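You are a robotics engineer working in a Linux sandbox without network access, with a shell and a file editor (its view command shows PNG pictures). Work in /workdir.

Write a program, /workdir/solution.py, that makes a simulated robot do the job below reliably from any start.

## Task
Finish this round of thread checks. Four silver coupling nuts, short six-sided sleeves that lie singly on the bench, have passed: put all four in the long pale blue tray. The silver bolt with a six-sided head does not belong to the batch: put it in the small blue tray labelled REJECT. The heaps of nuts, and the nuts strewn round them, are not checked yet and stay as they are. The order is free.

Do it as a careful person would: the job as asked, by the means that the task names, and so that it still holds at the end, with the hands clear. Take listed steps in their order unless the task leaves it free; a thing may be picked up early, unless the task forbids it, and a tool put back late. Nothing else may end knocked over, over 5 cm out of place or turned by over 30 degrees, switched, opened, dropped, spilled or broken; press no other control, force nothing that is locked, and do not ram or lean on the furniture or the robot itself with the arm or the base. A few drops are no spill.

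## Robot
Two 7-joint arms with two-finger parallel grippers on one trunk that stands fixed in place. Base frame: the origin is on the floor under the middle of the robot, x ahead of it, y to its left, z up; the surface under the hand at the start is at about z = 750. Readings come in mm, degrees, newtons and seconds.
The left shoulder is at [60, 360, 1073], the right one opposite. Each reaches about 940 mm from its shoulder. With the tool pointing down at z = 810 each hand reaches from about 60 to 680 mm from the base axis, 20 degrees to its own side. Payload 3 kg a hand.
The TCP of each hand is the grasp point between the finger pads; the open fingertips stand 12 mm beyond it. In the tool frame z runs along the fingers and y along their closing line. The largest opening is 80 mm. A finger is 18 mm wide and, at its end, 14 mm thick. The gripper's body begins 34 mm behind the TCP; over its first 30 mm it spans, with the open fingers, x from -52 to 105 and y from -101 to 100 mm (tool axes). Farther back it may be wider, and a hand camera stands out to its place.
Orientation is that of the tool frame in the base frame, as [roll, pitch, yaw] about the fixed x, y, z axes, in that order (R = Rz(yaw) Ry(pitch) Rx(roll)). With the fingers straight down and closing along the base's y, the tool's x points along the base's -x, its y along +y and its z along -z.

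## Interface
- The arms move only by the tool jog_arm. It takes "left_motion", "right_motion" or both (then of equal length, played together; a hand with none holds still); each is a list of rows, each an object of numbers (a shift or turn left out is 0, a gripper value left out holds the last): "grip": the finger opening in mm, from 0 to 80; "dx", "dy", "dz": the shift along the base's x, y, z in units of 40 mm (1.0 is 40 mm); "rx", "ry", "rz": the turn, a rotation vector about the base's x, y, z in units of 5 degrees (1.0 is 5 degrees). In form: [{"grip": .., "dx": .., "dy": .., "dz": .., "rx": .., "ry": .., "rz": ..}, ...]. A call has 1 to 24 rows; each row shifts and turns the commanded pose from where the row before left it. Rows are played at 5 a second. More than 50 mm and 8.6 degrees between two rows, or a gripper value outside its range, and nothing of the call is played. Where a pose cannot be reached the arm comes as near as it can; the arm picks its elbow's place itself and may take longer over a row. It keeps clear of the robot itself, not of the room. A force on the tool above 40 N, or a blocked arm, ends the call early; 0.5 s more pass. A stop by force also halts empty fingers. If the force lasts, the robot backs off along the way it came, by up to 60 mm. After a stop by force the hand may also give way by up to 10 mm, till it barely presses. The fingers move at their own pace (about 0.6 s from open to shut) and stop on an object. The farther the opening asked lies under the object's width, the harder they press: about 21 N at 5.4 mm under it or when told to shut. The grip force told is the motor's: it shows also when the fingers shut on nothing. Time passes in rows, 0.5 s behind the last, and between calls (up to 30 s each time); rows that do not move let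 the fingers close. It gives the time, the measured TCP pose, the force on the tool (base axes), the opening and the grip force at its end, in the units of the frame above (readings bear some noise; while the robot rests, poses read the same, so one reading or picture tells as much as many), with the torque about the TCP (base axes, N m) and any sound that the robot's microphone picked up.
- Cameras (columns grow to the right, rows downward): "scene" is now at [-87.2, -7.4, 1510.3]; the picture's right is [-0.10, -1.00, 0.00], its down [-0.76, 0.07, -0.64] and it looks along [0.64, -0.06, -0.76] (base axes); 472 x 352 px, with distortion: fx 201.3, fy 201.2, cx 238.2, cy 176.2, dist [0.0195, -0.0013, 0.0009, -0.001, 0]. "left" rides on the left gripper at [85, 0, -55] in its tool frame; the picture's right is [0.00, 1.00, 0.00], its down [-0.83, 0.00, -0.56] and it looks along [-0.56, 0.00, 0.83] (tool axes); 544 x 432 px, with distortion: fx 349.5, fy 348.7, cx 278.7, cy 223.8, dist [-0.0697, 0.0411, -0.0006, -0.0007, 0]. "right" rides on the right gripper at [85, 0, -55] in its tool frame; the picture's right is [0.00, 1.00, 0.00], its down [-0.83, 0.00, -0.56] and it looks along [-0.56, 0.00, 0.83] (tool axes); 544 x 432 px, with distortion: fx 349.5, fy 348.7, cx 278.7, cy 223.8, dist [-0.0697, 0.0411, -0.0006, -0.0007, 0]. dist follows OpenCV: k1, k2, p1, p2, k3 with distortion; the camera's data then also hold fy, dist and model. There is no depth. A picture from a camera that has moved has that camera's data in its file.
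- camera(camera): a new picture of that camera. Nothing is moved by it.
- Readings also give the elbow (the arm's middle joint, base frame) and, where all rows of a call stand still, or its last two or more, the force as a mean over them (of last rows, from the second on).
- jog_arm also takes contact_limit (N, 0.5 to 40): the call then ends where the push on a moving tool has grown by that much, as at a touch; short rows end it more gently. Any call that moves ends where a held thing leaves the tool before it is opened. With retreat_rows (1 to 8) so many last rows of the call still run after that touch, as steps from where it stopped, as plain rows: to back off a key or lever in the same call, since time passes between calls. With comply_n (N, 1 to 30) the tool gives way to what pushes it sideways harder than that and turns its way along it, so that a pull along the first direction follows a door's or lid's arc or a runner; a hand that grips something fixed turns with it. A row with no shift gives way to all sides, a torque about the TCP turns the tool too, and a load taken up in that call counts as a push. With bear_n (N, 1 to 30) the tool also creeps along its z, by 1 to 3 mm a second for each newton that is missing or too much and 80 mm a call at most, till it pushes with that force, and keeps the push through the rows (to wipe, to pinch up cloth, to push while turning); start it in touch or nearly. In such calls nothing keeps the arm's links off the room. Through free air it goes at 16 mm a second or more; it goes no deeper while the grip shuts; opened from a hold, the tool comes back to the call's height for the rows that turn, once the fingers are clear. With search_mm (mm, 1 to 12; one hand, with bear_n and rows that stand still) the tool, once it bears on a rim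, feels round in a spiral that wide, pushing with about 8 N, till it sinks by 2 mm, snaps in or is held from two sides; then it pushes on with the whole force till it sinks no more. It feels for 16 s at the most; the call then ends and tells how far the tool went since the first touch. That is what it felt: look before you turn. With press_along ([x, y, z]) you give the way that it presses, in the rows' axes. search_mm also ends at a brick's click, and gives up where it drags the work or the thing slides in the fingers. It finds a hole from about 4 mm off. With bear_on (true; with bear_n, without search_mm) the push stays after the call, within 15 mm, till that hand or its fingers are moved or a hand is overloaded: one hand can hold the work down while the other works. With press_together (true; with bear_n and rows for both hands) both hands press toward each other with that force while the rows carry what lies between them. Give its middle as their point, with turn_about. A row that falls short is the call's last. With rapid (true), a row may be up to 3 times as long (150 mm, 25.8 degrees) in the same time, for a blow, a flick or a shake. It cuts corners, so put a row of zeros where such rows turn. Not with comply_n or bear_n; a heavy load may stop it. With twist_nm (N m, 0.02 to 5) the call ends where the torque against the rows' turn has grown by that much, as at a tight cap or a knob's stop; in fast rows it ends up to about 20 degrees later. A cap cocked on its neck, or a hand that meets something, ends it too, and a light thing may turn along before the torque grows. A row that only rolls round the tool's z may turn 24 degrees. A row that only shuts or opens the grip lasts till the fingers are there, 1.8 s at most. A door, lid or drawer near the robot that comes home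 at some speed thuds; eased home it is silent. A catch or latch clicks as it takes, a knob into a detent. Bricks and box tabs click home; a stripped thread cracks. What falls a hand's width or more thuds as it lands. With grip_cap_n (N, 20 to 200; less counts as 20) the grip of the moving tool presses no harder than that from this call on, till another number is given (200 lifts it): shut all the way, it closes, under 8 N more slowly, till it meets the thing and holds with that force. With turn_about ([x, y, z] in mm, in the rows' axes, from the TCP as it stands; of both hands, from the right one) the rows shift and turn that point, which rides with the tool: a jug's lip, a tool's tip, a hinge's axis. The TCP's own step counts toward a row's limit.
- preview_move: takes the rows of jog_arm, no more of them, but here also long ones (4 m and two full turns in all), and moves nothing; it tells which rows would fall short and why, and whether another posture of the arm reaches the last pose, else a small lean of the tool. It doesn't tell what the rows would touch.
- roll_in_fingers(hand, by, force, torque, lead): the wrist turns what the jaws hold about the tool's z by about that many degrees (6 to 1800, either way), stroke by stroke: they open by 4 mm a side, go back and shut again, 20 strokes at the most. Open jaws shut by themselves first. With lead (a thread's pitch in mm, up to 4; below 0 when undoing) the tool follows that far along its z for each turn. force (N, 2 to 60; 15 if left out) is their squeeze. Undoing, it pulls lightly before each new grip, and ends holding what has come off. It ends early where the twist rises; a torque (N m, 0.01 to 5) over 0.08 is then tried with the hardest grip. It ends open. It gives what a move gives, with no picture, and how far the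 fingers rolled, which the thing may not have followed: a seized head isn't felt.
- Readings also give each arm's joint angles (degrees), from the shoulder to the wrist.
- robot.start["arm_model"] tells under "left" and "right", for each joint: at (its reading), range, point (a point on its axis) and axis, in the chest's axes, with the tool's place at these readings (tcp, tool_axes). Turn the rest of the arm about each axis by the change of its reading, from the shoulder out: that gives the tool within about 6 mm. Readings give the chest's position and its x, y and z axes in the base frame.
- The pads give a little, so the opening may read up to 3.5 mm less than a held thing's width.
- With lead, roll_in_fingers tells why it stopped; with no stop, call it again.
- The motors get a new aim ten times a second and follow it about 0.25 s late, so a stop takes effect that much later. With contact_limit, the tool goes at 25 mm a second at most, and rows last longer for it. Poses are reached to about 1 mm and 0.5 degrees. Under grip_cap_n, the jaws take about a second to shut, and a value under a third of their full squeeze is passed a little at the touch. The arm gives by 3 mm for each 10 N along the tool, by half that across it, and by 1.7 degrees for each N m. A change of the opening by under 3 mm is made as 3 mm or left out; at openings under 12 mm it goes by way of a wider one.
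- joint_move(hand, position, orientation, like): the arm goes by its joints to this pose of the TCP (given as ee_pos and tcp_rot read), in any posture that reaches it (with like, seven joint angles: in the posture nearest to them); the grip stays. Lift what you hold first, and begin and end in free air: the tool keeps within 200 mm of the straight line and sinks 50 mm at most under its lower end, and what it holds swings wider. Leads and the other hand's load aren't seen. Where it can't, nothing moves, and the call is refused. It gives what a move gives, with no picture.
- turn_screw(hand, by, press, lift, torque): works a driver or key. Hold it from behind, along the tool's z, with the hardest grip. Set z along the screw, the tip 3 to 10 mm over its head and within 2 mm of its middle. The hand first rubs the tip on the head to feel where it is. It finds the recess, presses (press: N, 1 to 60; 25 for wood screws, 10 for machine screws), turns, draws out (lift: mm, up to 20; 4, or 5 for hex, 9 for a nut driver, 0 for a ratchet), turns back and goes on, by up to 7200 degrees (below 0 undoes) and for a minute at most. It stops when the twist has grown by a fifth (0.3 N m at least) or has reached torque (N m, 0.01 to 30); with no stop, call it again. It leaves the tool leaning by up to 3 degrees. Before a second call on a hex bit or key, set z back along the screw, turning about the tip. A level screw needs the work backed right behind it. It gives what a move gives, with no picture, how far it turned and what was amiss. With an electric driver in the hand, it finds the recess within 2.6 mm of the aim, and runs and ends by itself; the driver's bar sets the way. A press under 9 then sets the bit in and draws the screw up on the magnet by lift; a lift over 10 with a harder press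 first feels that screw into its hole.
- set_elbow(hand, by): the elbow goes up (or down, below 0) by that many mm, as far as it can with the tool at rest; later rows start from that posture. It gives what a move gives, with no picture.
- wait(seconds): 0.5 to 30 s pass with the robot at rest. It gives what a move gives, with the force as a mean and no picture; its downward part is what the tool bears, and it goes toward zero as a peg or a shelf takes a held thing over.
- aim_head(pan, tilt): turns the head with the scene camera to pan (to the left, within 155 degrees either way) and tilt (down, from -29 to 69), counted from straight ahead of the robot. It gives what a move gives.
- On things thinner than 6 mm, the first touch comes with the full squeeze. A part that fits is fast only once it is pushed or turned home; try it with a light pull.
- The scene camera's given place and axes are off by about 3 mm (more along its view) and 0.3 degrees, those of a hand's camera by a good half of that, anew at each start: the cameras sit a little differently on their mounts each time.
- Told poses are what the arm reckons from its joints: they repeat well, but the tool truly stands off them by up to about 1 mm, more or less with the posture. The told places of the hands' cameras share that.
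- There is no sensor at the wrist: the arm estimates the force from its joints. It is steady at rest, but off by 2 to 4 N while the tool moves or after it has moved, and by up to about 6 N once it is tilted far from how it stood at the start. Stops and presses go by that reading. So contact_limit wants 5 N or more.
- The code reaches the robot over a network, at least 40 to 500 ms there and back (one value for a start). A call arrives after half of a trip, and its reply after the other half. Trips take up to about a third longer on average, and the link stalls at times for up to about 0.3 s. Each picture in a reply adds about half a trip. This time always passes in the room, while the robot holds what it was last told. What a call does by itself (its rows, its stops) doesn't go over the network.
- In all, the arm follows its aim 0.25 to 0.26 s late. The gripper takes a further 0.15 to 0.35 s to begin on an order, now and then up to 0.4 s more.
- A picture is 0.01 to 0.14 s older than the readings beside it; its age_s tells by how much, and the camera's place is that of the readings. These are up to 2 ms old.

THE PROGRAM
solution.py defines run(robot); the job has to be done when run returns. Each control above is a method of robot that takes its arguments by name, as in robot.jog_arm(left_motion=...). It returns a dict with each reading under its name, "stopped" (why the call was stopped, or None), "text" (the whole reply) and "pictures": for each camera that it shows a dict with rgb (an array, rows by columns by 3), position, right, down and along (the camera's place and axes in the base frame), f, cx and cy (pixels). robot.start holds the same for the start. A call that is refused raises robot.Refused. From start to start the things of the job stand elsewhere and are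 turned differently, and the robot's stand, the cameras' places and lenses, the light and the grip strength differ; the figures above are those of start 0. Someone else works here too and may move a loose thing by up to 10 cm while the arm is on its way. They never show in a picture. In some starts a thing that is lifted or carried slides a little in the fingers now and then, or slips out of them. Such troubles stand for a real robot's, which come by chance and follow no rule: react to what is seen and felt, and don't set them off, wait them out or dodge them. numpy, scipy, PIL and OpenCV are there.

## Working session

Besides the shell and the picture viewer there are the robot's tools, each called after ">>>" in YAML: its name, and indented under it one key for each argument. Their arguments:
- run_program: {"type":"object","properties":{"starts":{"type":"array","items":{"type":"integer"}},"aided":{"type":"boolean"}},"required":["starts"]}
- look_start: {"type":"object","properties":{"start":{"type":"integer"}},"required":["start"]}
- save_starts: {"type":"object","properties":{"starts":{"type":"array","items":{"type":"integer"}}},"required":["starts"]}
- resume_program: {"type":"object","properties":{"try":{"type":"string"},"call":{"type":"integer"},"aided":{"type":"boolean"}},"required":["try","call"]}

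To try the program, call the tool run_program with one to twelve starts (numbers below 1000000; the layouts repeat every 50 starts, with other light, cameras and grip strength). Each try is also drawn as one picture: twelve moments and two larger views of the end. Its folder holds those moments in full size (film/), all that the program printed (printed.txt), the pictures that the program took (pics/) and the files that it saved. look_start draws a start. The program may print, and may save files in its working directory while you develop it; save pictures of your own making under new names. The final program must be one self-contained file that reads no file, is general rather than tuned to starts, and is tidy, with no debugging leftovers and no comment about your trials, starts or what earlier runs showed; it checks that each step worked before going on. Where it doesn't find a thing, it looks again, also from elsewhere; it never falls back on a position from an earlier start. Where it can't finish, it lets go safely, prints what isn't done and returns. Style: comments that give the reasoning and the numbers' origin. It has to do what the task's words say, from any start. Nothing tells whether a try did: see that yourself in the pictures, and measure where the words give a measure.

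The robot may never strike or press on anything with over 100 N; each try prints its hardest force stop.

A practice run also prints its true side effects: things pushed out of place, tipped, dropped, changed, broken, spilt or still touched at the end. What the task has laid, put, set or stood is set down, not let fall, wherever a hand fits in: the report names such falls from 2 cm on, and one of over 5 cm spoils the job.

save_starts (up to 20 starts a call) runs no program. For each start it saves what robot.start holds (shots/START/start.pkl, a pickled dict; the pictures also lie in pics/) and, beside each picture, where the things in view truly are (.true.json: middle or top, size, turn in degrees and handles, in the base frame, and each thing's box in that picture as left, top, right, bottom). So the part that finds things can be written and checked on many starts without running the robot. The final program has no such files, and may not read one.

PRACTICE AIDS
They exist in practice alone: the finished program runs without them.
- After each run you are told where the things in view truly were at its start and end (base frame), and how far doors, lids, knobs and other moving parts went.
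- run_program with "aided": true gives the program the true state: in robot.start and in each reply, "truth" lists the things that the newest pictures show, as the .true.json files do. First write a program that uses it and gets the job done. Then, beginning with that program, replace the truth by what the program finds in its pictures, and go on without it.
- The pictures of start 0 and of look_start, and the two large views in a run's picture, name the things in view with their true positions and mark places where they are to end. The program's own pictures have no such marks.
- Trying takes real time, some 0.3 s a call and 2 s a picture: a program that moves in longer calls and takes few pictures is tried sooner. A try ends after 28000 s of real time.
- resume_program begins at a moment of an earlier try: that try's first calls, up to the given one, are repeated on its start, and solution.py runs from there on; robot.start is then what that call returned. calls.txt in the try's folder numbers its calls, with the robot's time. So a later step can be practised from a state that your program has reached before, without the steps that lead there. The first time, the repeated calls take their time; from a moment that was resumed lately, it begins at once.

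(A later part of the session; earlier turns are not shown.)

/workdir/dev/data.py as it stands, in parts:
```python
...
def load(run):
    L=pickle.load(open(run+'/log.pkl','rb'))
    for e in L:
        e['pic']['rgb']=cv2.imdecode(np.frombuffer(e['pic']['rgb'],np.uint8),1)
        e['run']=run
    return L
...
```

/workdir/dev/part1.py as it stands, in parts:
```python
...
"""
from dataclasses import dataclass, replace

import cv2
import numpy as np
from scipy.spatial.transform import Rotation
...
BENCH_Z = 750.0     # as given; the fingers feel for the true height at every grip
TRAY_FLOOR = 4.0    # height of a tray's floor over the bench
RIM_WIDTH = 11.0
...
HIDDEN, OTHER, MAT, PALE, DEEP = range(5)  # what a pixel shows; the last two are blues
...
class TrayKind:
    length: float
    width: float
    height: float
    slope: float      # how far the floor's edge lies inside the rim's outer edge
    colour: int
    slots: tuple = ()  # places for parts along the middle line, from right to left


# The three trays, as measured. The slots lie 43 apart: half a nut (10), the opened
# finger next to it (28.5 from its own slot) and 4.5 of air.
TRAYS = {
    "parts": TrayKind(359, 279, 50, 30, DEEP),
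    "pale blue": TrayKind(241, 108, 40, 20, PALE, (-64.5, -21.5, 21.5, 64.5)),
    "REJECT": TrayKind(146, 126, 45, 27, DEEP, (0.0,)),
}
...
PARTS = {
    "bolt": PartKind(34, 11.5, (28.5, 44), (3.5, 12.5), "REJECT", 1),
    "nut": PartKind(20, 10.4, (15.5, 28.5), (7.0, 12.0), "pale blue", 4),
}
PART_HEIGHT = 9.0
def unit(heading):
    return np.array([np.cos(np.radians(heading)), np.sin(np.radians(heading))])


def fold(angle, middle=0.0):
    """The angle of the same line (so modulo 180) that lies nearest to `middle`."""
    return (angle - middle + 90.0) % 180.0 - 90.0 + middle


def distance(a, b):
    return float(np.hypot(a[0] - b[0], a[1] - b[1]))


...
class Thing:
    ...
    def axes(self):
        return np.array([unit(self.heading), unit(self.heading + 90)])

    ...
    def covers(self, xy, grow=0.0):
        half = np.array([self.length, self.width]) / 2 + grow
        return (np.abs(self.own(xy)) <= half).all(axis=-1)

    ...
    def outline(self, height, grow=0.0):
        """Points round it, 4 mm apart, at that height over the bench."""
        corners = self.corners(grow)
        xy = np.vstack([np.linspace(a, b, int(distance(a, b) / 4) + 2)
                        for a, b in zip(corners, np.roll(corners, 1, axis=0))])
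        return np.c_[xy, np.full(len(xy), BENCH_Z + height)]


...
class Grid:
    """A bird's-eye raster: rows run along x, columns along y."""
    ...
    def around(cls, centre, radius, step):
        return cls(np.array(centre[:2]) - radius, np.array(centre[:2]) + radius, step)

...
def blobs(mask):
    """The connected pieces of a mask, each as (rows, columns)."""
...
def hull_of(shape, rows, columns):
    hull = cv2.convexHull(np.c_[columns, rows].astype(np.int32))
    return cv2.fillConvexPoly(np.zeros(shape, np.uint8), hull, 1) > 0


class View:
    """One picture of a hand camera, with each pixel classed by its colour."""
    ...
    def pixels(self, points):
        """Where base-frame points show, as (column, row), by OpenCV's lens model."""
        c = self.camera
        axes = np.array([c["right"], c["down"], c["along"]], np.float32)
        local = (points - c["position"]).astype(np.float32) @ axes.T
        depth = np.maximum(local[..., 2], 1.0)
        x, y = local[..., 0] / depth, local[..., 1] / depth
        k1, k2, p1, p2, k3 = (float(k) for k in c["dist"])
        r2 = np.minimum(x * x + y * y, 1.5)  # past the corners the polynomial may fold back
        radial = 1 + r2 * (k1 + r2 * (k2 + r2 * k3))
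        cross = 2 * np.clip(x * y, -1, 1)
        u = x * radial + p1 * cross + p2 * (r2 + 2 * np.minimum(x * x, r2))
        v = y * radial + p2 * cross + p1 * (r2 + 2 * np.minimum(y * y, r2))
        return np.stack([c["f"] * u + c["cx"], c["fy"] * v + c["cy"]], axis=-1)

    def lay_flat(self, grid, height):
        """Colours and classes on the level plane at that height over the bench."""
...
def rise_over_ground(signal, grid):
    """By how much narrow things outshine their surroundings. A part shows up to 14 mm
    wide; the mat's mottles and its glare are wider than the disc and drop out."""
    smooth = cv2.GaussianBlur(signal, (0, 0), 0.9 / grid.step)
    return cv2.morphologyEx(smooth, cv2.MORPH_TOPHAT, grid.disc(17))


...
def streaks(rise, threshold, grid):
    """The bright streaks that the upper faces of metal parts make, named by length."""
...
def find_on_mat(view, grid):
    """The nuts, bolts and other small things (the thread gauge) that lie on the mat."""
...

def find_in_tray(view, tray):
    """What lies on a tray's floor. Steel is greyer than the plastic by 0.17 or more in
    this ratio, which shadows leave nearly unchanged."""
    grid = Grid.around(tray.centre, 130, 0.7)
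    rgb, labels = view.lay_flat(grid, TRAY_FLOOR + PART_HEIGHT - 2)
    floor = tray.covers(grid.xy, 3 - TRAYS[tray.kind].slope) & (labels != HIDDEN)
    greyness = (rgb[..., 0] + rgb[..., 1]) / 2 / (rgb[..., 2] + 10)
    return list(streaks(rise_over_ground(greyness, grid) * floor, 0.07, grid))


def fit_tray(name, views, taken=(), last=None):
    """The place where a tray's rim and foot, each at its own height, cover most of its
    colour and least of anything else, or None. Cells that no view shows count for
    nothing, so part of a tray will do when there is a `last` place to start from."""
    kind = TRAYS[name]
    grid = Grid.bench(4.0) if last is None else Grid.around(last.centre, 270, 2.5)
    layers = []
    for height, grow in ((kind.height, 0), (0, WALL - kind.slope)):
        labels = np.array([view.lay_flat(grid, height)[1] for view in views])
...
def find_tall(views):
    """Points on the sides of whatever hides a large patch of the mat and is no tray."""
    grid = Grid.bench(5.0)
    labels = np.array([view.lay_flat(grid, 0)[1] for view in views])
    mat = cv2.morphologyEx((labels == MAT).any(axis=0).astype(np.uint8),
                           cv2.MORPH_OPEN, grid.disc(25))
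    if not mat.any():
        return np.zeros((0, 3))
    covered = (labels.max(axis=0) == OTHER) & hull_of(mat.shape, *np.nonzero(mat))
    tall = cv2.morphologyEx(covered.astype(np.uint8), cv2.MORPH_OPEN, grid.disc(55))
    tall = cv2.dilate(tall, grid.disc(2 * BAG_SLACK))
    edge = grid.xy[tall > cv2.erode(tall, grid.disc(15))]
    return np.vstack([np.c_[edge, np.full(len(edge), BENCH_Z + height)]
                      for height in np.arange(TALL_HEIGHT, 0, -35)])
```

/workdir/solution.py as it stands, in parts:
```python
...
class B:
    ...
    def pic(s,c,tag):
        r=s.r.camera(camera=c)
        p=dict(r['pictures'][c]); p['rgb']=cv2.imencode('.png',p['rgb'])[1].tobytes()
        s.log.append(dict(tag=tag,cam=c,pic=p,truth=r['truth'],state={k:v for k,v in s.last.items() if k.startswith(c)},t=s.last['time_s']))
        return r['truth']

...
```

View /workdir/dev/p.png

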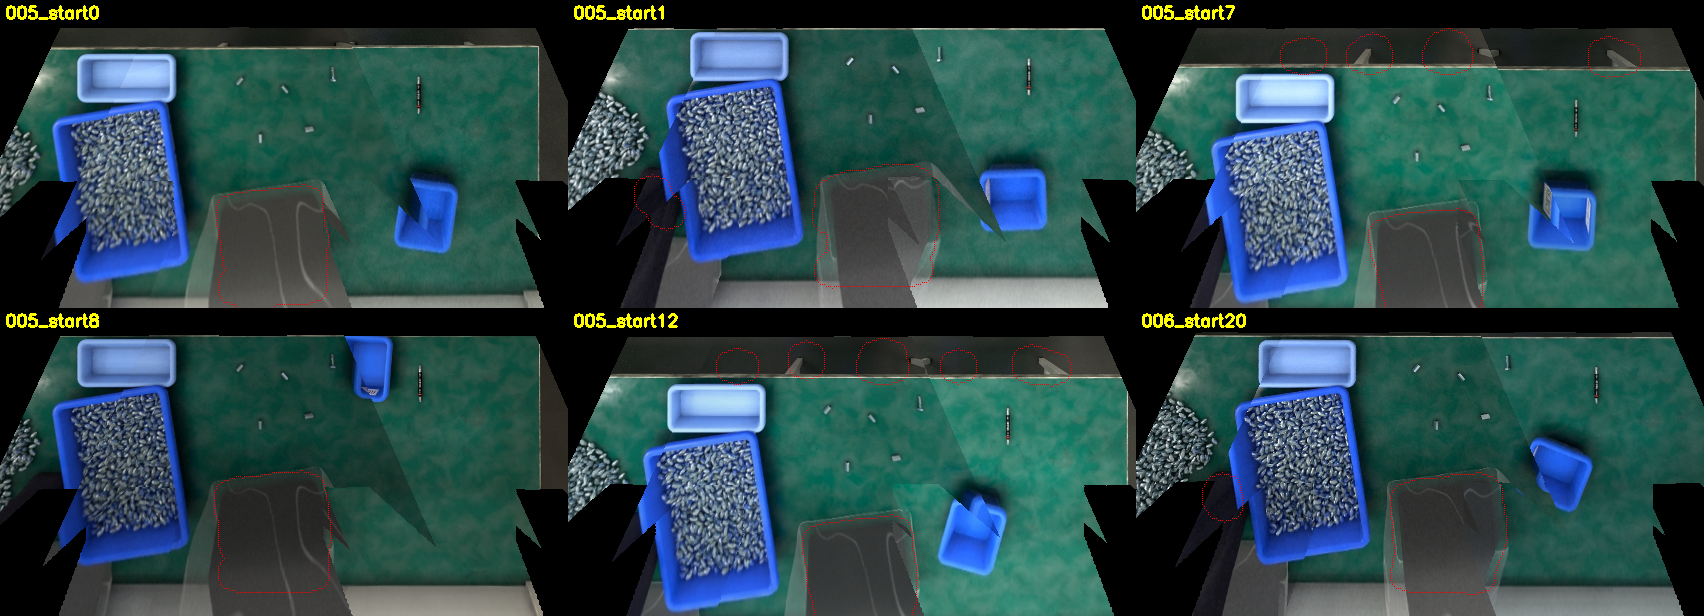

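```bash
cd /workdir && python - <<'EOF'
s=open('dev/part1.py').read()
s=s.replace('''    if not mat.any():
        return np.zeros((0, 3))
    covered = (labels.max(axis=0) == OTHER) & hull_of(mat.shape, *np.nonzero(mat))
''','''    if not mat.any():
        return np.zeros((0, 3))
    bench = hull_of(mat.shape, *max(blobs(mat), key=lambda cells: len(cells[0])))
    covered = (labels.max(axis=0) == OTHER) & bench
''')
s=s.replace('''from dataclasses import dataclass, replace
''','''from dataclasses import dataclass, replace
from itertools import pairwise, product
from typing import NamedTuple
''')
s=s.replace('''    slots: tuple = ()  # places for parts along the middle line, from right to left


# The three trays, as measured. The slots lie 43 apart: half a nut (10), the opened
# finger next to it (28.5 from its own slot) and 4.5 of air.
''','''    slots: tuple = ()  # places for parts, as (along, across) from its centre


# The three trays, as measured. Two by two slots leave 10 of air between an opened finger
# and the walls or the next nut; the two at the ends are spares.
''')
s=s.replace('''PALE, (-64.5, -21.5, 21.5, 64.5)),''','''PALE,
                          (*product((-26, 26), (-13, 13)), (-64, 0), (64, 0))),''')
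s=s.replace('''DEEP, (0.0,)),''','''DEEP, ((0, 0),)),''')
s=s.replace("(28.5, 44)","(30, 44)").replace("(15.5, 28.5)","(15.5, 30)")
a=s.index('def find_in_tray'); b=s.index('def fit_tray')
s=s[:a]+'''def find_in_tray(view, tray):
    """What lies on a tray's floor. Steel is greyer than the plastic by 0.17 or more in
    this ratio, which shadows leave nearly unchanged."""
    kind, height = TRAYS[tray.kind], TRAY_FLOOR + PART_HEIGHT - 2
    grid = Grid.around(tray.centre, 130, 0.7)
    rgb, labels = view.lay_flat(grid, height)
    # The rim is greyer too, so leave out what is seen within 3 of it.
    eye = np.array(view.camera["position"])
    at_rim = grid.xy + (eye[:2] - grid.xy) * (kind.height - height) / (eye[2] - BENCH_Z - height)
    floor = (tray.covers(grid.xy, 3 - kind.slope) & tray.covers(at_rim, -3 - RIM_WIDTH)
             & (labels != HIDDEN))
    greyness = (rgb[..., 0] + rgb[..., 1]) / 2 / (rgb[..., 2] + 10)
    return list(streaks(rise_over_ground(greyness, grid) * floor, 0.07, grid))


'''+s[b:]
open('dev/part1.py','w').write(s)
EOF
cat > dev/part2.py <<'EOF'


# ------------------------------------------------------------------------ moving

SHOULDERS = {"left": np.array([60.0, 360.0, 1073.0]), "right": np.array([60.0, -360.0, 1073.0])}
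STRAIGHT_DOWN = Rotation.from_euler("xyz", [180, 0, 180], degrees=True)
FINGERTIP = 12.0  # beyond the TCP
BODY = (-52, 105, 101, 46)  # the gripper's body: back, front, side, height over the fingertips
SWEEP = 150.0     # its corners lie 146 from its axis
MARGIN = 6.0      # things are seen up to 5 from where they are


class Mishap(Exception):
    """A step did not work; the text says how that showed."""


class Pose(NamedTuple):
    """The point between the fingertips, and how the hand is turned. At yaw 0 the fingers
    close along y with the camera toward the robot; pitch tips the hand toward its camera."""
    x: float
    y: float
    z: float
    yaw: float = 0.0
    pitch: float = 0.0


class Option(NamedTuple):
    """One way to hold the hand for a step. A cost of 1 is like 1 mm lost of a margin."""
    cost: float
    pose: Pose
    opening: float


class Arm:
    """One arm with its gripper and camera."""

    def __init__(self, robot, side):
        self.robot, self.side = robot, side
        self.shoulder = SHOULDERS[side]
        self.outward = np.sign(self.shoulder[1])
        self.readings = robot.start
        self.picked_at = None  # where the part in its fingers came from

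    @property
    def width(self):
        return self.readings[f"{self.side}_width"]

    def tool(self):
        """The TCP and the tool's orientation, as last read."""
        turn = Rotation.from_euler("xyz", self.readings[f"{self.side}_tcp_rot"], degrees=True)
        return np.array(self.readings[f"{self.side}_ee_pos"], float), turn

    def pose(self):
        place, turn = self.tool()
        tip = place + turn.apply([0, 0, FINGERTIP])
        yaw, pitch, _ = (self.lean(tip).inv() * turn * STRAIGHT_DOWN.inv()).as_euler("ZYX", True)
        return Pose(*tip, yaw, -pitch)

    def overreach(self, tip, axis):
        """How far the wrist would be outside its range from the shoulder. By the arm model
        it lies 219 behind the fingertips and 88 to the side, and the elbow's stops keep it
        213 to 719 from the shoulder; about 20 are kept in hand at either end."""
        way = self.shoulder - tip + 219 * axis
        along = (way * axis).sum(axis=-1)
        span = np.hypot(np.sqrt((way * way).sum(axis=-1) - along ** 2) - 88, along)
        return np.maximum(0, np.maximum(232 - span, span - 695))

    def lean(self, tip):
        """The least tilt, toward or away from the shoulder, that brings a place in reach."""
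        dx, dy = np.subtract(tip[:2], self.shoulder[:2])
        angles = np.arange(-30, 30.1, 0.25)
        tilts = Rotation.from_rotvec(np.outer(angles, [-dy, dx, 0]) / np.hypot(dx, dy), True)
        cost = np.abs(angles) + self.overreach(np.array(tip), tilts.apply([0, 0, -1]))
        return tilts[int(np.argmin(cost))]

    def frame(self, pose):
        """The TCP and the tool's orientation for a pose."""
        turn = (self.lean(pose[:3]) * Rotation.from_euler("ZY", [pose.yaw, -pose.pitch], True)
                * STRAIGHT_DOWN)
        return np.array(pose[:3]) - turn.apply([0, 0, FINGERTIP]), turn

    def raised(self, pose, z):
        """The pose moved along the fingers until their tips are at that height."""
        axis = self.frame(pose)[1].apply([0, 0, 1])
        return Pose(*(pose[:3] + axis * (z - pose.z) / axis[2]), pose.yaw, pose.pitch)

    def dip(self, pose, opening):
        """How far a tilt puts the lowest corner of the fingers (18 by 14) under the pose."""
        across, closing, _ = np.abs(self.frame(pose)[1].as_matrix()[2])
        return 9 * across + (opening / 2 + 14) * closing

    def awkwardness(self, pose, opening, obstacles):
        """The cost of a pose: for coming near obstacles, and for straining the arm."""
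        turn = self.frame(pose)[1]
        front, side, depth = turn.inv().apply(obstacles - pose[:3]).T
        cost = 0.0
        # A finger thickens from 14 at its tip to 26 under the body. Heights are known
        # better than places, so 1 of overlap upward counts like 3 sideways.
        for back, ahead, half, bottom in ((-9, 9, opening / 2 + 16, 0),
                                          (-11, 11, opening / 2 + 25, 25), BODY):
            sideways = np.min([front - back, ahead - front, half - np.abs(side)], axis=0) + MARGIN
            cost += np.max(np.minimum(sideways, 3 * (1 - depth - bottom)), initial=0)
        corners = turn.apply([(x, y, -BODY[3]) for x in BODY[:2] for y in (-BODY[2], BODY[2])])
        cost += 3 * max(0, BENCH_Z + 12 - pose.z - corners[:, 2].min())
        cost += self.overreach(np.array(pose[:3]), turn.apply([0, 0, 1]))
        cost += 0.3 * self.dip(pose, opening)  # a tilted pair of fingers grips a low part badly

        # The last joint is at ease with the camera toward the shoulder. From there it can
        # turn 80 one way and 150 the other and still be well off its stops.
        azimuth = np.degrees(np.arctan2(pose.y - self.shoulder[1], pose.x - self.shoulder[0]))
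        if abs(pose.yaw) > 165 or not -80 < self.outward * (azimuth - pose.yaw) < 150:
            cost += 1000
        return cost + abs(pose.yaw - 0.6 * azimuth) / 30 + abs(pose.yaw - self.pose().yaw) / 90

    def best(self, options, obstacles):
        return min((option._replace(cost=option.cost + self.awkwardness(*option[1:], obstacles))
                    for option in options), key=lambda option: option.cost)

    def rows_through(self, poses, step):
        """Rows of at most `step` mm and 8.5 degrees from where the tool is through the poses."""
        place, turn = self.tool()
        rows = []
        for start, goal in pairwise([self.pose(), *poses]):
            change = np.abs(np.subtract(goal, start))
            count = np.ceil(max(np.linalg.norm(change[:3]) / step, change[3:].max() / 7))
            for pose in np.linspace(start, goal, int(count) + 1)[1:]:
                next_place, next_turn = self.frame(Pose(*pose))
                spin = (next_turn * turn.inv()).as_rotvec(degrees=True)
                parts = int(np.linalg.norm(spin) / 8.5) + 1  # a changing lean adds to the turn
                values = np.r_[(next_place - place) / 40, spin / 5] / parts
                rows += [dict(zip(("dx", "dy", "dz", "rx", "ry", "rz"), values.tolist()))] * parts
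                place, turn = next_place, next_turn
        return rows

    def play(self, rows, **limits):
        """Plays rows, 24 to a call. Returns why the robot stopped early, or None."""
        for first in range(0, len(rows), 24):
            motion = {f"{self.side}_motion": rows[first:first + 24]}
            try:
                self.readings = self.robot.jog_arm(**motion, **limits)
            except self.robot.Refused as refusal:
                raise Mishap(f"a move was refused: {refusal}") from refusal
            if self.readings["stopped"]:
                return self.readings["stopped"]
        return None

    def move(self, *poses, step=35, opening=None):
        """Goes through the poses and makes sure that it has come to the last."""
        grip = {} if opening is None else {"grip": float(opening)}
        stopped = self.play([row | grip for row in self.rows_through(poses, step) or [{}]])
        if stopped:
            raise Mishap(f"the {self.side} arm stopped: {stopped}")
        (place, turn), (aim, aim_turn) = self.tool(), self.frame(poses[-1])
        if np.linalg.norm(place - aim) > 5 or np.degrees((turn * aim_turn.inv()).magnitude()) > 4:
            raise Mishap(f"the {self.side} arm fell short of its pose")

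    def rise(self, z):
        """Draws the fingers back along themselves to that height, if they are under it."""
        here = self.pose()
        if here.z < z:
            self.move(self.raised(here, z), step=15)

    def grip(self, opening):
        self.play([{"grip": float(opening)}])

    def touch_down(self, pose):
        """Lowers the fingers along themselves until they feel something. Returns how far
        their lowest corner then is over the pose. A stop comes 0.25 s late and the arm
        gives 0.3 mm/N, so the last stretch goes at 6.5 mm/s, which adds only 5 N."""
        dip = self.dip(pose, self.width)
        for height, step, limit in ((dip + 10, 5, 8), (-5, 1.3, 5)):
            rows = self.rows_through([self.raised(pose, pose.z + height)], step)
            if self.play(rows, contact_limit=limit):
                break
        return self.pose().z - dip - pose.z

    def holds(self):
        """The thinnest grip, on the bolt's shank, reads over 4."""
        return self.picked_at is not None and self.width > 3

    def release(self):
        """Takes the fingers off the ground first, or they would drag a tray as they open."""
        self.rise(self.pose().z + 2)
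        self.grip(min(80, self.width + 9))
        self.picked_at = None

    def look(self):
        try:
            picture = self.robot.camera(camera=self.side)["pictures"][self.side]
        except self.robot.Refused as refusal:
            raise Mishap(f"a picture was refused: {refusal}") from refusal
        # Each finger as a wedge, 3 or 4 larger all round, so that it can be left out.
        (place, turn), half = self.tool(), self.width / 2
        wedge = [(x, half + y, z) for x in (-12, 12)
                 for y, z in ((-4, 14), (18, 14), (-4, -30), (32, -30))]
        return View(picture, [place + turn.apply(np.multiply(wedge, (1, s, 1))) for s in (1, -1)])


# ----------------------------------------------------------------------- the job

# Heights of the fingertips. From the first a part shows between the open fingers, 10 to
# 15 pixels wide; from the second a whole tray fits in the picture; the third clears all.
HOVER_Z, INSPECT_Z, SURVEY_Z = BENCH_Z + 88, BENCH_Z + 138, BENCH_Z + 298
RIM_CLEARANCE = 9.0
FRONT_LANE = 380.0  # an x at which the hand is over the front of the bench

# Where each hand looks from, as (x, y outward, yaw outward). The first two show all of
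# the bench; the others see behind and under things when something is not found.
STATIONS = ((300, 120, 0), (300, 390, 0), (430, 300, 0), (430, 60, 0),
            (380, 100, -60), (380, 330, -60))
REST = (320, 480, 0)

MAX_ROUNDS = 16
PATIENCE = 5  # rounds in a row that may pass with no part put away


def tray_points(tray):
    """Points on a tray's rim and on its sloping walls."""
    kind = TRAYS[tray.kind]
    rings = ((kind.height, 0), (kind.height, RIM_WIDTH),
             (kind.height / 2, (kind.slope + RIM_WIDTH) / 2), (10, kind.slope - 2))
    return np.vstack([tray.outline(height, -inset) for height, inset in rings])


def yaws_of(heading):
    """The yaws, within a half turn either way, that close the fingers across a heading."""
    return [fold(heading, middle) for middle in (-90, 90)]


class Job:
    """What is known of the bench, and the steps that clear it."""

    def __init__(self, robot):
        self.arms = {side: Arm(robot, side) for side in SHOULDERS}
        self.trays = {}
        self.contents = {}  # what each tray held when it was last inspected
        self.loose = []     # small things on the mat
        self.tall = np.zeros((0, 3))
        self.tried = []     # the poses of all grips so far

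    def missing(self, name):
        """How many parts of a kind have not been seen in their tray."""
        kind = PARTS[name]
        return max(0, kind.count - sum(t.kind == name for t in self.contents.get(kind.tray, ())))

    def other_trays(self, name):
        return [tray for tray in self.trays.values() if tray.kind != name]

    def obstacles(self, but=None):
        """Points on all that is known, except for what lies at the place `but`."""
        small = [t.outline(PART_HEIGHT) for t in self.loose
                 if but is None or distance(t.centre, but) > 12]
        inside = [t.outline(TRAY_FLOOR + PART_HEIGHT) for things in self.contents.values()
                  for t in things]
        return np.vstack([self.tall, *small, *inside, *map(tray_points, self.trays.values())])

    def route(self, start, goal, keep_off=()):
        """Three legs: back toward the robot, across, and out to the goal. The tall things
        stand at the back, so the hand backs off until it can turn and cross clear of them."""
        if distance(start, goal) < 15 and abs(start.yaw - goal.yaw) < 15:
            return [goal]
        for lane in np.linspace(max(start.x, goal.x), min(start.x, goal.x, FRONT_LANE), 25):
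            first, second = (pose._replace(x=min(pose.x, lane)) for pose in (start, goal))
            path = np.linspace(first[:2], second[:2], 40)
            gaps = np.linalg.norm(path[:, None] - self.tall[:, :2], axis=-1)
            if (gaps > SWEEP).all() and not any(t.covers(path, 35).any() for t in keep_off):
                break
        return [first, second, goal]

    def travel(self, arm, goal, opening=None):
        arm.move(*self.route(arm.pose(), goal), opening=opening)

    def go_to_station(self, arm, station):
        x, y, yaw = station
        self.travel(arm, Pose(x, arm.outward * y, SURVEY_Z, arm.outward * yaw), opening=80)

    def carry(self, arm, spot):
        """Takes the held part to just over a spot. It stays as low as the rims allow and
        goes round the other trays, so that a part that slips can be picked up again."""
        start = arm.pose()
        others = [tray for tray in self.trays.values() if not tray.covers(spot[:2])]
        legs = self.route(start, spot, keep_off=others)
        path = np.vstack([np.linspace(a[:2], b[:2], 40) for a, b in pairwise([start, *legs])])
        rims = [TRAYS[t.kind].height for t in self.trays.values() if t.covers(path, 30).any()]
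        z = BENCH_Z + max(rims, default=PART_HEIGHT) + RIM_CLEARANCE + arm.dip(spot, arm.width)
        arm.rise(z)
        arm.move(*(leg._replace(z=z) for leg in legs[:-1]), arm.raised(spot, z))
        if not arm.holds():
            raise Mishap("the part has slipped out of the fingers")

    def survey(self, stations):
        """Maps the bench anew from above."""
        views = []
        for arm in self.arms.values():
            for station in stations:
                self.go_to_station(arm, station)
                views.append(arm.look())
            self.go_to_station(arm, REST)
        self.tall = find_tall(views)
        # The large parts tray comes first, so that the small one is not fitted inside it.
        for name in TRAYS:
            tray = fit_tray(name, views, self.other_trays(name) if name != "parts" else ())
            if tray is not None:
                self.trays[name] = tray
            elif name not in self.trays:
                raise Mishap(f"the {name} tray is not to be seen")

        # The heaps and the nuts strewn round them lie well to the right of the trays.
        # Of several sightings of a thing, the one from nearest above it is the best.
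        border = min(tray.corners()[:, 1].min() for tray in self.other_trays("parts")) - 60
        grid = Grid.bench(1.0)
        sightings = [(distance(thing.centre, view.camera["position"]), thing) for view in views
                     for thing in find_on_mat(view, grid) if thing.centre[1] > border]
        self.loose = []
        for _, thing in sorted(sightings, key=lambda sighting: sighting[0]):
            if not any(t.kind == thing.kind and distance(t.centre, thing.centre) < 14
                       for t in self.loose):
                self.loose.append(thing)

    def inspect(self, arm, name):
        """Looks into a tray from over its middle, following it if it has been moved."""
        for _ in range(3):
            tray = self.trays[name]
            options = [Option(cost, Pose(*tray.centre, INSPECT_Z, yaw), 80)
                       for cost, turn in ((0, 90), (10 * (tray.length / tray.width - 1), 0))
                       for yaw in yaws_of(tray.heading + turn)]
            arm.rise(HOVER_Z)
            self.travel(arm, arm.best(options, self.obstacles()).pose, None if arm.holds() else 80)
            view = arm.look()
            seen = fit_tray(name, [view], self.other_trays(name), tray)
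            if seen is None:
                break
            self.trays[name], self.contents[name] = seen, find_in_tray(view, seen)
            if distance(seen.centre, tray.centre) < 20:
                return
        raise Mishap(f"the {name} tray is not where it was")

    def choose_grip(self, arm, part):
        """The flat ends give the surest hold. The sides, even askew or off the middle, and
        a hand tipped away are for tight places. A grip that was tried counts against itself."""
        kind = PARTS[part.kind]
        # As (cost, turn, shift along the part, opening); 8 to spare at each finger.
        ways = [(0, 90, 0, kind.length + 16)]
        ways += [(6 + abs(skew) / 8 + abs(shift) / 2, skew, shift, kind.width + 16 + abs(skew) / 3)
                 for skew in (0, -25, 25) for shift in (0, -5, 5)]
        options = []
        for (cost, turn, shift, opening), pitch in product(ways, (0, 15)):
            for yaw in yaws_of(part.heading + turn):
                pose = Pose(*(part.centre + shift * unit(part.heading)), BENCH_Z, yaw, pitch)
                repeats = sum(distance(pose, old) < 15 and abs(yaw - old.yaw) < 40
                              for old in self.tried)
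                options.append(Option(cost + pitch / 4 + 8 * repeats, pose, opening))
        return arm.best(options, self.obstacles(but=part.centre))

    def find_again(self, arm, part):
        """Hovers over a part until a close look shows it where the hand expects it."""
        for _ in range(3):
            _, pose, opening = self.choose_grip(arm, part)
            self.travel(arm, arm.raised(pose, HOVER_Z), opening)
            near = [thing for thing in find_on_mat(arm.look(), Grid.around(part.centre, 130, 0.7))
                    if distance(thing.centre, part.centre) < 60]
            self.loose = near + [t for t in self.loose if distance(t.centre, part.centre) >= 60]
            alike = [thing for thing in near if thing.kind == part.kind]
            if not alike:
                break
            last, part = part, min(alike, key=lambda t: distance(t.centre, part.centre))
            if distance(part.centre, last.centre) < 12 and abs(fold(part.heading - last.heading)) < 20:
                return part
        self.tried.append(pose)
        raise Mishap(f"no {part.kind} lies where the survey showed one")

    def pick(self, arm, part):
        part = self.find_again(arm, part)
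        _, pose, opening = self.choose_grip(arm, part)
        self.tried.append(pose)
        self.travel(arm, arm.raised(pose, HOVER_Z), opening)
        arm.move(arm.raised(pose, BENCH_Z + 60))  # 10 over the highest rim
        height = arm.touch_down(pose)
        if height > PART_HEIGHT / 2:
            raise Mishap(f"the fingers met something {height:.0f} mm over the mat")
        arm.rise(arm.pose().z + 0.7)  # so that they do not scrape as they close
        arm.grip(0)
        kind = PARTS[part.kind]
        if not (kind.side_grip[0] < arm.width < kind.side_grip[1]
                or -3.5 < arm.width - kind.length < 2):
            width = arm.width
            arm.grip(opening)
            raise Mishap(f"the fingers closed to {width:.1f} mm, which is no {part.kind}")
        arm.picked_at = pose
        self.loose.remove(part)

    def place(self, arm, name):
        """Sets the held part down on a free slot, once a look shows the tray still there."""
        for _ in range(3):
            tray = self.trays[name]
            options = [Option(0.3 * order + abs(turn - 90) / 30,
                              Pose(*(tray.centre + slot @ tray.axes()), BENCH_Z + TRAY_FLOOR, yaw),
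                              arm.width + 9)
                       for order, slot in enumerate(np.array(TRAYS[name].slots))
                       for turn in range(0, 180, 30) for yaw in yaws_of(tray.heading + turn)]
            spot = arm.best(options, self.obstacles()).pose
            self.carry(arm, spot)
            # So low down only part of the tray shows, which fixes it to about 12 mm and
            # may mix up its long and short sides.
            seen = fit_tray(name, [arm.look()], self.other_trays(name), tray)
            if (seen is not None and distance(seen.centre, tray.centre) < 15
                    and abs(fold(2 * (seen.heading - tray.heading))) < 20):
                # A part that has slid down in the fingers touches early, but a rim earlier still.
                height = arm.touch_down(spot)
                if not arm.holds():
                    raise Mishap("the part has slipped out of the fingers")
                if height < 15:
                    arm.release()
                    return
            self.inspect(arm, name)
        raise Mishap(f"no free floor was found in the {name} tray")

    def put_away(self, name):
        """Takes the loose parts of one kind to their tray, with the hand on the tray's side."""
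        tray = PARTS[name].tray
        arm = self.arms["left" if self.trays[tray].centre[1] > 0 else "right"]
        self.inspect(arm, tray)
        while self.missing(name) and (parts := [t for t in self.loose if t.kind == name]):
            before = self.missing(name)
            # The easiest first; what has given trouble waits for the others.
            self.pick(arm, min(parts, key=lambda part: self.choose_grip(arm, part).cost
                               + 20 * sum(distance(part.centre, old) < 15 for old in self.tried)))
            self.place(arm, tray)
            self.inspect(arm, tray)
            if self.missing(name) >= before:
                raise Mishap(f"the {name} does not show in the {tray} tray")

    def stand_back(self, arm):
        """Lays down what the hand still holds, where it came from if it can, and goes to rest."""
        if arm.holds():
            self.attempt(self.carry, arm, arm.picked_at)
        if arm.holds():
            arm.touch_down(arm.raised(arm.pose(), BENCH_Z))
            arm.release()
        arm.picked_at = None
        arm.rise(HOVER_Z)
        self.go_to_station(arm, REST)

    def attempt(self, step, *arguments):
        try:
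            step(*arguments)
        except Mishap as mishap:
            print(f"Setback: {mishap}.")

    def clear_hands(self):
        for arm in self.arms.values():
            self.attempt(self.stand_back, arm)

    def work(self):
        """Goes round until a round that began with nothing missing finds it still so."""
        self.clear_hands()
        in_vain = 0
        for _ in range(MAX_ROUNDS):
            before = sum(map(self.missing, PARTS))
            self.attempt(self.survey, STATIONS[:2 + 2 * in_vain])
            self.clear_hands()
            if len(self.trays) == len(TRAYS):
                for name in PARTS:
                    self.attempt(self.put_away, name)
                    self.clear_hands()
            after = sum(map(self.missing, PARTS))
            in_vain = 0 if after < before else in_vain + 1
            if before == after == 0 or in_vain == PATIENCE:
                return


def run(robot):
    job = Job(robot)
    job.work()
    for name, kind in PARTS.items():
        verdict = "NOT DONE" if job.missing(name) else "Done"
        print(f"{verdict}: {kind.count - job.missing(name)} of {kind.count} {name}(s) "
              f"seen in the {kind.tray} tray.")
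EOF
cat > dev/shim.py <<'EOF'


# ---- development shim
import pickle as _pk, time as _tm
_LOG = open('dbg.txt', 'w')
_PICS = []
def _say(*a): print(*a, file=_LOG, flush=True)
def _f(p): return '(' + ' '.join(f'{v:.0f}' for v in p) + ')'
def _t(t): return f'{t.kind}@{_f(t.centre)}h{t.heading:.0f}:{t.length:.0f}x{t.width:.0f}'
def _wrap(cls, name, show):
    old = getattr(cls, name)
    def new(self, *a, **k):
        try:
            r = old(self, *a, **k)
        except Mishap as m:
            if name in ('move', 'pick', 'place', 'inspect', 'survey'): _say('  !!', name, m, show(self, None, *a, **k) if name == 'move' else '')
            raise
        s = show(self, r, *a, **k)
        if s: _say(name, s)
        return r
    setattr(cls, name, new)
_wrap(Arm, 'move', lambda s, r, *p, **k: f"{s.readings['time_s']} {s.side} {' '.join(_f(q) for q in p)} at {_f(s.pose())} w{s.width} q{_f(s.readings[s.side+'_joint angles'])} lean {np.degrees(s.lean(p[-1][:3]).magnitude()):.0f}")
_wrap(Arm, 'touch_down', lambda s, r, p: f"{_f(p)} height {r:.1f} w{s.width} F{_f(s.readings[s.side+'_ft_force'])} {(s.readings['stopped'] or 'NOSTOP')[:60]}")
_wrap(Arm, 'grip', lambda s, r, o: f"{o:.0f} -> {s.width}")
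_wrap(Job, 'survey', lambda s, r, st: ' '.join(map(_t, [*s.trays.values(), *s.loose])) + f' tall {len(s.tall)}')
_wrap(Job, 'inspect', lambda s, r, arm, n: ' '.join(map(_t, [s.trays[n], *s.contents[n]])))
_wrap(Job, 'find_again', lambda s, r, arm, p: f'{_t(p)} -> {_t(r)} {s.choose_grip(arm, r).cost:.1f} {_f(s.choose_grip(arm, r).pose)}')
_fit = fit_tray
def fit_tray(name, views, taken=(), last=None):
    r = _fit(name, views, taken, last)
    if last is not None: _say('   fit', r and _t(r))
    return r
_look = Arm.look
def _look2(self):
    import sys
    v = _look(self)
    p = dict(v.camera); p['rgb'] = cv2.imencode('.png', p['rgb'])[1].tobytes()
    _PICS.append(dict(tag=sys._getframe(1).f_code.co_name, cam=self.side, pic=p, truth=[], t=self.readings['time_s'],
                      state={k: x for k, x in self.readings.items() if k.startswith(self.side)}))
    _say('   look', len(_PICS) - 1, _PICS[-1]['tag'])
    return v
Arm.look = _look2
_run = run
def run(robot):
    try: _run(robot)
    finally: _pk.dump(_PICS, open('log.pkl', 'wb')); _say('cpu', _tm.process_time())
EOF
cat > dev/build.sh <<'EOF'
#!/bin/bash
# build.sh [extra files]: final = part1 + part2; extra files are appended for development
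cd /workdir && cat dev/part1.py dev/part2.py > dev/final.py && cat dev/final.py "$@" > solution.py && python -m py_compile solution.py && wc -l solution.py
EOF
chmod +x dev/build.sh && dev/build.sh dev/shim.py && python -c "import scipy; print(scipy.__version__)"
cat > dev/mock.py <<'EOF'
# dry run of the planner with recorded pictures replaced by a kinematic stub
import sys; sys.path.insert(0,'dev')
from final import *
import pickle,time
st=pickle.load(open('shots/0/start.pkl','rb'))
class R:
    start=st
    class Refused(Exception): pass
a=Arm(R,'right'); print(a.pose())
for p in (Pose(312,-365,754,0,0),Pose(550,170,750,50,15),Pose(312,-365,888,-20,0)):
    c,t=a.frame(p); a.readings=dict(st,right_ee_pos=c,right_tcp_rot=t.as_euler('xyz',True)); print(np.round(a.pose(),2),np.degrees(a.lean(p[:3]).magnitude()),t.apply([0,0,1]),t.apply([1,0,0]),a.dip(p,30))
t0=time.time(); print(len(a.rows_through([Pose(500,100,838,90,0)],35)),time.time()-t0)
t0=time.time(); print(a.awkwardness(p,30,np.random.rand(3000,3)*1000),time.time()-t0)
EOF
python dev/mock.py
```

```text
876 solution.py
1.16.1
Pose(x=np.float64(556.0), y=np.float64(-259.7), z=np.float64(1073.2), yaw=np.float64(1.4033418597069752e-14), pitch=np.float64(-0.0))
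[ 312. -365.  754.    0.   -0.] 13.000000000000002 [-0.22490679  0.00446244 -0.97437006] [-9.74380151e-01 -5.08330343e-04  2.24906788e-01] 2.153571748602072
[550. 170. 750.  50.  15.] 0.0 [ 0.16636568  0.19826689 -0.96592583] [-0.62088515 -0.73994211 -0.25881905] 2.3293714059226915
[ 312. -365.  888.  -20.   -0.] 15.75 [-0.27138704  0.00538466 -0.96245524] [-0.90417128  0.34131535  0.25686206] 4.8567957530696795
16 0.006905794143676758
2.1009719550355954 0.0028197765350341797
```

>>> run_program:
  starts: [0,1,7,8,9,12,20,23]

```text
start 0: the program ran to its end; ended at 239 s after 132 calls; force stops 0; side effects: none; picture: runs/007_start0/film.png
truly, at the start (base frame, mm): coupling nut middle [520.0, -50.0, 754.0], turned -90.0 degrees; pale blue tray middle [362.0, -365.0, 770.0], turned -90.0 degrees; coupling nut middle [500.0, 70.0, 754.0], turned 10.0 degrees; reject tray middle [670.0, 371.0, 772.0], turned 82.0 degrees; shallow parts tray middle [605.0, -372.0, 775.0], turned 9.0 degrees; thread gauge middle [418.0, 350.0, 754.0], turned -90.0 degrees; wide clear plastic bag middle [750.0, -20.0, 835.0]; wide black foam block middle [750.0, -20.0, 819.0], turned -82.0 degrees; black fabric pouch middle [703.0, -568.0, 838.0]
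truly, at the end (base frame, mm): coupling nut middle [374.0, -340.0, 758.0], turned 179.0 degrees; pale blue tray middle [362.0, -365.0, 770.0], turned -90.0 degrees; coupling nut middle [346.0, -340.0, 758.0], turned -179.0 degrees; coupling nut middle [348.0, -389.0, 758.0], turned 1.0 degrees; coupling nut middle [376.0, -393.0, 758.0], turned 1.0 degrees; 30 mm hex bolt middle [665.0, 366.0, 757.0], turned -100.0 degrees; reject tray middle [671.0, 371.0, 772.0], turned 82.0 degrees; thread gauge middle [418.0, 350.0, 754.0], turned -90.0 degrees; shallow parts tray middle [605.0, -372.0, 775.0], turned 9.0 degrees
Done: 1 of 1 bolt(s) seen in the REJECT tray.
Done: 4 of 4 nut(s) seen in the pale blue tray.

start 1: the program ran to its end; ended at 246 s after 132 calls; force stops 1, the hardest at 40 N; side effects: none; picture: runs/007_start1/film.png
truly, at the start (base frame, mm): coupling nut middle [470.0, 50.0, 754.0], turned -90.0 degrees; pale blue tray middle [312.0, -265.0, 770.0], turned -90.0 degrees; coupling nut middle [450.0, 170.0, 754.0], turned 10.0 degrees; reject tray middle [631.0, 411.0, 772.0], turned -178.0 degrees; thread gauge middle [368.0, 450.0, 754.0], turned -90.0 degrees; wide clear plastic bag middle [700.0, 80.0, 835.0]; wide black foam block middle [700.0, 80.0, 819.0], turned -82.0 degrees; shallow parts tray middle [555.0, -272.0, 775.0], turned 9.0 degrees
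truly, at the end (base frame, mm): coupling nut middle [323.0, -238.0, 758.0], turned -180.0 degrees; pale blue tray middle [312.0, -265.0, 770.0], turned -90.0 degrees; coupling nut middle [310.0, -328.0, 758.0], turned -178.0 degrees; coupling nut middle [310.0, -200.0, 758.0], turned 0.0 degrees; coupling nut middle [293.0, -289.0, 758.0], turned -2.0 degrees; 30 mm hex bolt middle [635.0, 411.0, 757.0], turned 2.0 degrees; reject tray middle [631.0, 411.0, 772.0], turned -178.0 degrees; thread gauge middle [368.0, 450.0, 754.0], turned -90.0 degrees; black fabric pouch middle [653.0, -468.0, 838.0]; shallow parts tray middle [555.0, -272.0, 775.0], turned 9.0 degrees
Done: 1 of 1 bolt(s) seen in the REJECT tray.
Done: 4 of 4 nut(s) seen in the pale blue tray.

start 7: the program ran to its end; ended at 861 s after 484 calls; force stops 0; side effects: none; picture: runs/007_start7/film.png
truly, at the start (base frame, mm): coupling nut middle [570.0, 0.0, 754.0], turned -90.0 degrees; pale blue tray middle [412.0, -315.0, 770.0], turned -90.0 degrees; coupling nut middle [450.0, 60.0, 754.0], turned -50.0 degrees; coupling nut middle [550.0, 120.0, 754.0], turned 10.0 degrees; coupling nut middle [430.0, -50.0, 754.0], turned 50.0 degrees; reject tray middle [670.0, 370.0, 772.0], turned -3.0 degrees; thread gauge middle [469.0, 400.0, 754.0], turned -90.0 degrees; shallow parts tray middle [655.0, -322.0, 775.0], turned 9.0 degrees
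truly, at the end (base frame, mm): coupling nut middle [425.0, -288.0, 758.0], turned -180.0 degrees; pale blue tray middle [412.0, -315.0, 770.0], turned -90.0 degrees; coupling nut middle [397.0, -288.0, 758.0], turned -180.0 degrees; coupling nut middle [398.0, -341.0, 758.0], turned -2.0 degrees; coupling nut middle [423.0, -340.0, 758.0], turned 0.0 degrees; 30 mm hex bolt middle [668.0, 369.0, 757.0], turned -4.0 degrees; reject tray middle [670.0, 370.0, 772.0], turned -3.0 degrees; thread gauge middle [469.0, 400.0, 754.0], turned -90.0 degrees
Setback: no nut lies where the survey showed one.
Setback: no nut lies where the survey showed one.
Setback: no nut lies where the survey showed one.
Done: 1 of 1 bolt(s) seen in the REJECT tray.
NOT DONE: 3 of 4 nut(s) seen in the pale blue tray.

start 8: the program ran to its end; ended at 217 s after 132 calls; force stops 0; side effects: none; picture: runs/007_start8/film.png
truly, at the start (base frame, mm): pale blue tray middle [312.0, -365.0, 770.0], turned -90.0 degrees; reject tray middle [320.0, 226.0, 772.0], turned -95.0 degrees; shallow parts tray middle [555.0, -372.0, 775.0], turned 9.0 degrees; wide clear plastic bag middle [700.0, -20.0, 835.0]; wide black foam block middle [700.0, -20.0, 819.0], turned -82.0 degrees; black fabric pouch middle [653.0, -568.0, 838.0]; narrow clear plastic bag middle [817.0, -520.0, 868.0]; narrow black foam block middle [817.0, -525.0, 849.0], turned -90.0 degrees; thread gauge middle [369.0, 350.0, 754.0], turned -90.0 degrees
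truly, at the end (base frame, mm): coupling nut middle [322.0, -341.0, 758.0], turned 179.0 degrees; pale blue tray middle [312.0, -365.0, 770.0], turned -90.0 degrees; coupling nut middle [323.0, -393.0, 758.0], turned -178.0 degrees; coupling nut middle [312.0, -432.0, 758.0], turned 4.0 degrees; coupling nut middle [299.0, -341.0, 758.0], turned 2.0 degrees; 30 mm hex bolt middle [316.0, 224.0, 757.0], turned -95.0 degrees; reject tray middle [320.0, 226.0, 772.0], turned -95.0 degrees; thread gauge middle [369.0, 350.0, 754.0], turned -90.0 degrees; shallow parts tray middle [555.0, -372.0, 775.0], turned 9.0 degrees; black fabric pouch middle [653.0, -568.0, 838.0]
Done: 1 of 1 bolt(s) seen in the REJECT tray.
Done: 4 of 4 nut(s) seen in the pale blue tray.

start 9: the program ran to its end; ended at 218 s after 132 calls; force stops 0; side effects: none; picture: runs/007_start9/film.png
truly, at the start (base frame, mm): coupling nut middle [520.0, 0.0, 754.0], turned -90.0 degrees; pale blue tray middle [362.0, -315.0, 770.0], turned -90.0 degrees; coupling nut middle [500.0, 120.0, 754.0], turned 10.0 degrees; reject tray middle [402.0, 288.0, 772.0], turned -111.0 degrees; shallow parts tray middle [605.0, -322.0, 775.0], turned 9.0 degrees; thread gauge middle [418.0, 400.0, 754.0], turned -90.0 degrees; wide clear plastic bag middle [750.0, 30.0, 835.0]; wide black foam block middle [750.0, 30.0, 819.0], turned -82.0 degrees; black fabric pouch middle [703.0, -518.0, 838.0]
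truly, at the end (base frame, mm): coupling nut middle [375.0, -339.0, 758.0], turned -180.0 degrees; pale blue tray middle [362.0, -315.0, 770.0], turned -90.0 degrees; coupling nut middle [372.0, -287.0, 758.0], turned -178.0 degrees; coupling nut middle [342.0, -341.0, 758.0], turned 0.0 degrees; coupling nut middle [347.0, -287.0, 758.0], turned 0.0 degrees; 30 mm hex bolt middle [402.0, 286.0, 757.0], turned -77.0 degrees; reject tray middle [402.0, 288.0, 772.0], turned -111.0 degrees; thread gauge middle [418.0, 400.0, 754.0], turned -90.0 degrees; shallow parts tray middle [605.0, -322.0, 775.0], turned 9.0 degrees; black fabric pouch middle [703.0, -518.0, 838.0]
Done: 1 of 1 bolt(s) seen in the REJECT tray.
Done: 4 of 4 nut(s) seen in the pale blue tray.

start 12: the program ran to its end; ended at 256 s after 132 calls; force stops 0; side effects: none; picture: runs/007_start12/film.png
truly, at the start (base frame, mm): coupling nut middle [570.0, 0.0, 754.0], turned -90.0 degrees; pale blue tray middle [412.0, -315.0, 770.0], turned -90.0 degrees; coupling nut middle [450.0, 60.0, 754.0], turned -50.0 degrees; coupling nut middle [550.0, 120.0, 754.0], turned 10.0 degrees; reject tray middle [690.0, 321.0, 772.0], turned 74.0 degrees; thread gauge middle [469.0, 400.0, 754.0], turned -90.0 degrees; shallow parts tray middle [655.0, -322.0, 775.0], turned 9.0 degrees; wide clear plastic bag middle [800.0, 30.0, 835.0]; wide black foam block middle [800.0, 30.0, 819.0], turned -82.0 degrees
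truly, at the end (base frame, mm): coupling nut middle [427.0, -289.0, 758.0], turned 179.0 degrees; pale blue tray middle [412.0, -315.0, 770.0], turned -90.0 degrees; coupling nut middle [400.0, -288.0, 758.0], turned -178.0 degrees; coupling nut middle [399.0, -343.0, 758.0], turned -1.0 degrees; coupling nut middle [426.0, -340.0, 758.0], turned 0.0 degrees; 30 mm hex bolt middle [691.0, 320.0, 757.0], turned -77.0 degrees; reject tray middle [690.0, 321.0, 772.0], turned 74.0 degrees; thread gauge middle [469.0, 400.0, 754.0], turned -90.0 degrees
Done: 1 of 1 bolt(s) seen in the REJECT tray.
Done: 4 of 4 nut(s) seen in the pale blue tray.

start 20: the program ran to its end; ended at 227 s after 132 calls; force stops 0; side effects: none; picture: runs/007_start20/film.png
truly, at the start (base frame, mm): pale blue tray middle [312.0, -265.0, 770.0], turned -90.0 degrees; reject tray middle [555.0, 351.0, 772.0], turned 158.0 degrees; wide clear plastic bag middle [700.0, 80.0, 835.0]; wide black foam block middle [700.0, 80.0, 819.0], turned -82.0 degrees; shallow parts tray middle [555.0, -272.0, 775.0], turned 9.0 degrees; thread gauge middle [368.0, 450.0, 754.0], turned -90.0 degrees; narrow clear plastic bag middle [817.0, -420.0, 868.0]; narrow black foam block middle [817.0, -425.0, 849.0], turned -90.0 degrees; black fabric pouch middle [653.0, -468.0, 838.0]
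truly, at the end (base frame, mm): coupling nut middle [326.0, -238.0, 758.0], turned -180.0 degrees; pale blue tray middle [312.0, -265.0, 770.0], turned -90.0 degrees; coupling nut middle [300.0, -241.0, 758.0], turned 179.0 degrees; coupling nut middle [309.0, -197.0, 758.0], turned 2.0 degrees; coupling nut middle [300.0, -291.0, 758.0], turned 0.0 degrees; 30 mm hex bolt middle [558.0, 349.0, 757.0], turned -24.0 degrees; reject tray middle [555.0, 351.0, 772.0], turned 158.0 degrees; thread gauge middle [368.0, 450.0, 754.0], turned -90.0 degrees; black fabric pouch middle [653.0, -468.0, 838.0]; shallow parts tray middle [555.0, -272.0, 775.0], turned 9.0 degrees
Done: 1 of 1 bolt(s) seen in the REJECT tray.
Done: 4 of 4 nut(s) seen in the pale blue tray.

start 23: the program ran to its end; ended at 223 s after 132 calls; force stops 0; side effects: none; picture: runs/007_start23/film.png
truly, at the start (base frame, mm): coupling nut middle [570.0, 50.0, 754.0], turned -90.0 degrees; pale blue tray middle [412.0, -265.0, 770.0], turned -90.0 degrees; coupling nut middle [450.0, 110.0, 754.0], turned -50.0 degrees; coupling nut middle [550.0, 170.0, 754.0], turned 10.0 degrees; coupling nut middle [430.0, 0.0, 754.0], turned 50.0 degrees; reject tray middle [746.0, 349.0, 772.0], turned -62.0 degrees; shallow parts tray middle [655.0, -272.0, 775.0], turned 9.0 degrees; thread gauge middle [469.0, 450.0, 754.0], turned -90.0 degrees; wide clear plastic bag middle [800.0, 80.0, 835.0]; wide black foam block middle [800.0, 80.0, 819.0], turned -82.0 degrees
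truly, at the end (base frame, mm): coupling nut middle [423.0, -290.0, 758.0], turned 180.0 degrees; pale blue tray middle [412.0, -265.0, 770.0], turned -90.0 degrees; coupling nut middle [422.0, -237.0, 758.0], turned -177.0 degrees; coupling nut middle [396.0, -290.0, 758.0], turned -1.0 degrees; coupling nut middle [398.0, -237.0, 758.0], turned 1.0 degrees; 30 mm hex bolt middle [746.0, 349.0, 757.0], turned -61.0 degrees; reject tray middle [746.0, 349.0, 772.0], turned -62.0 degrees; thread gauge middle [469.0, 450.0, 754.0], turned -90.0 degrees
Done: 1 of 1 bolt(s) seen in the REJECT tray.
Done: 4 of 4 nut(s) seen in the pale blue tray.
```

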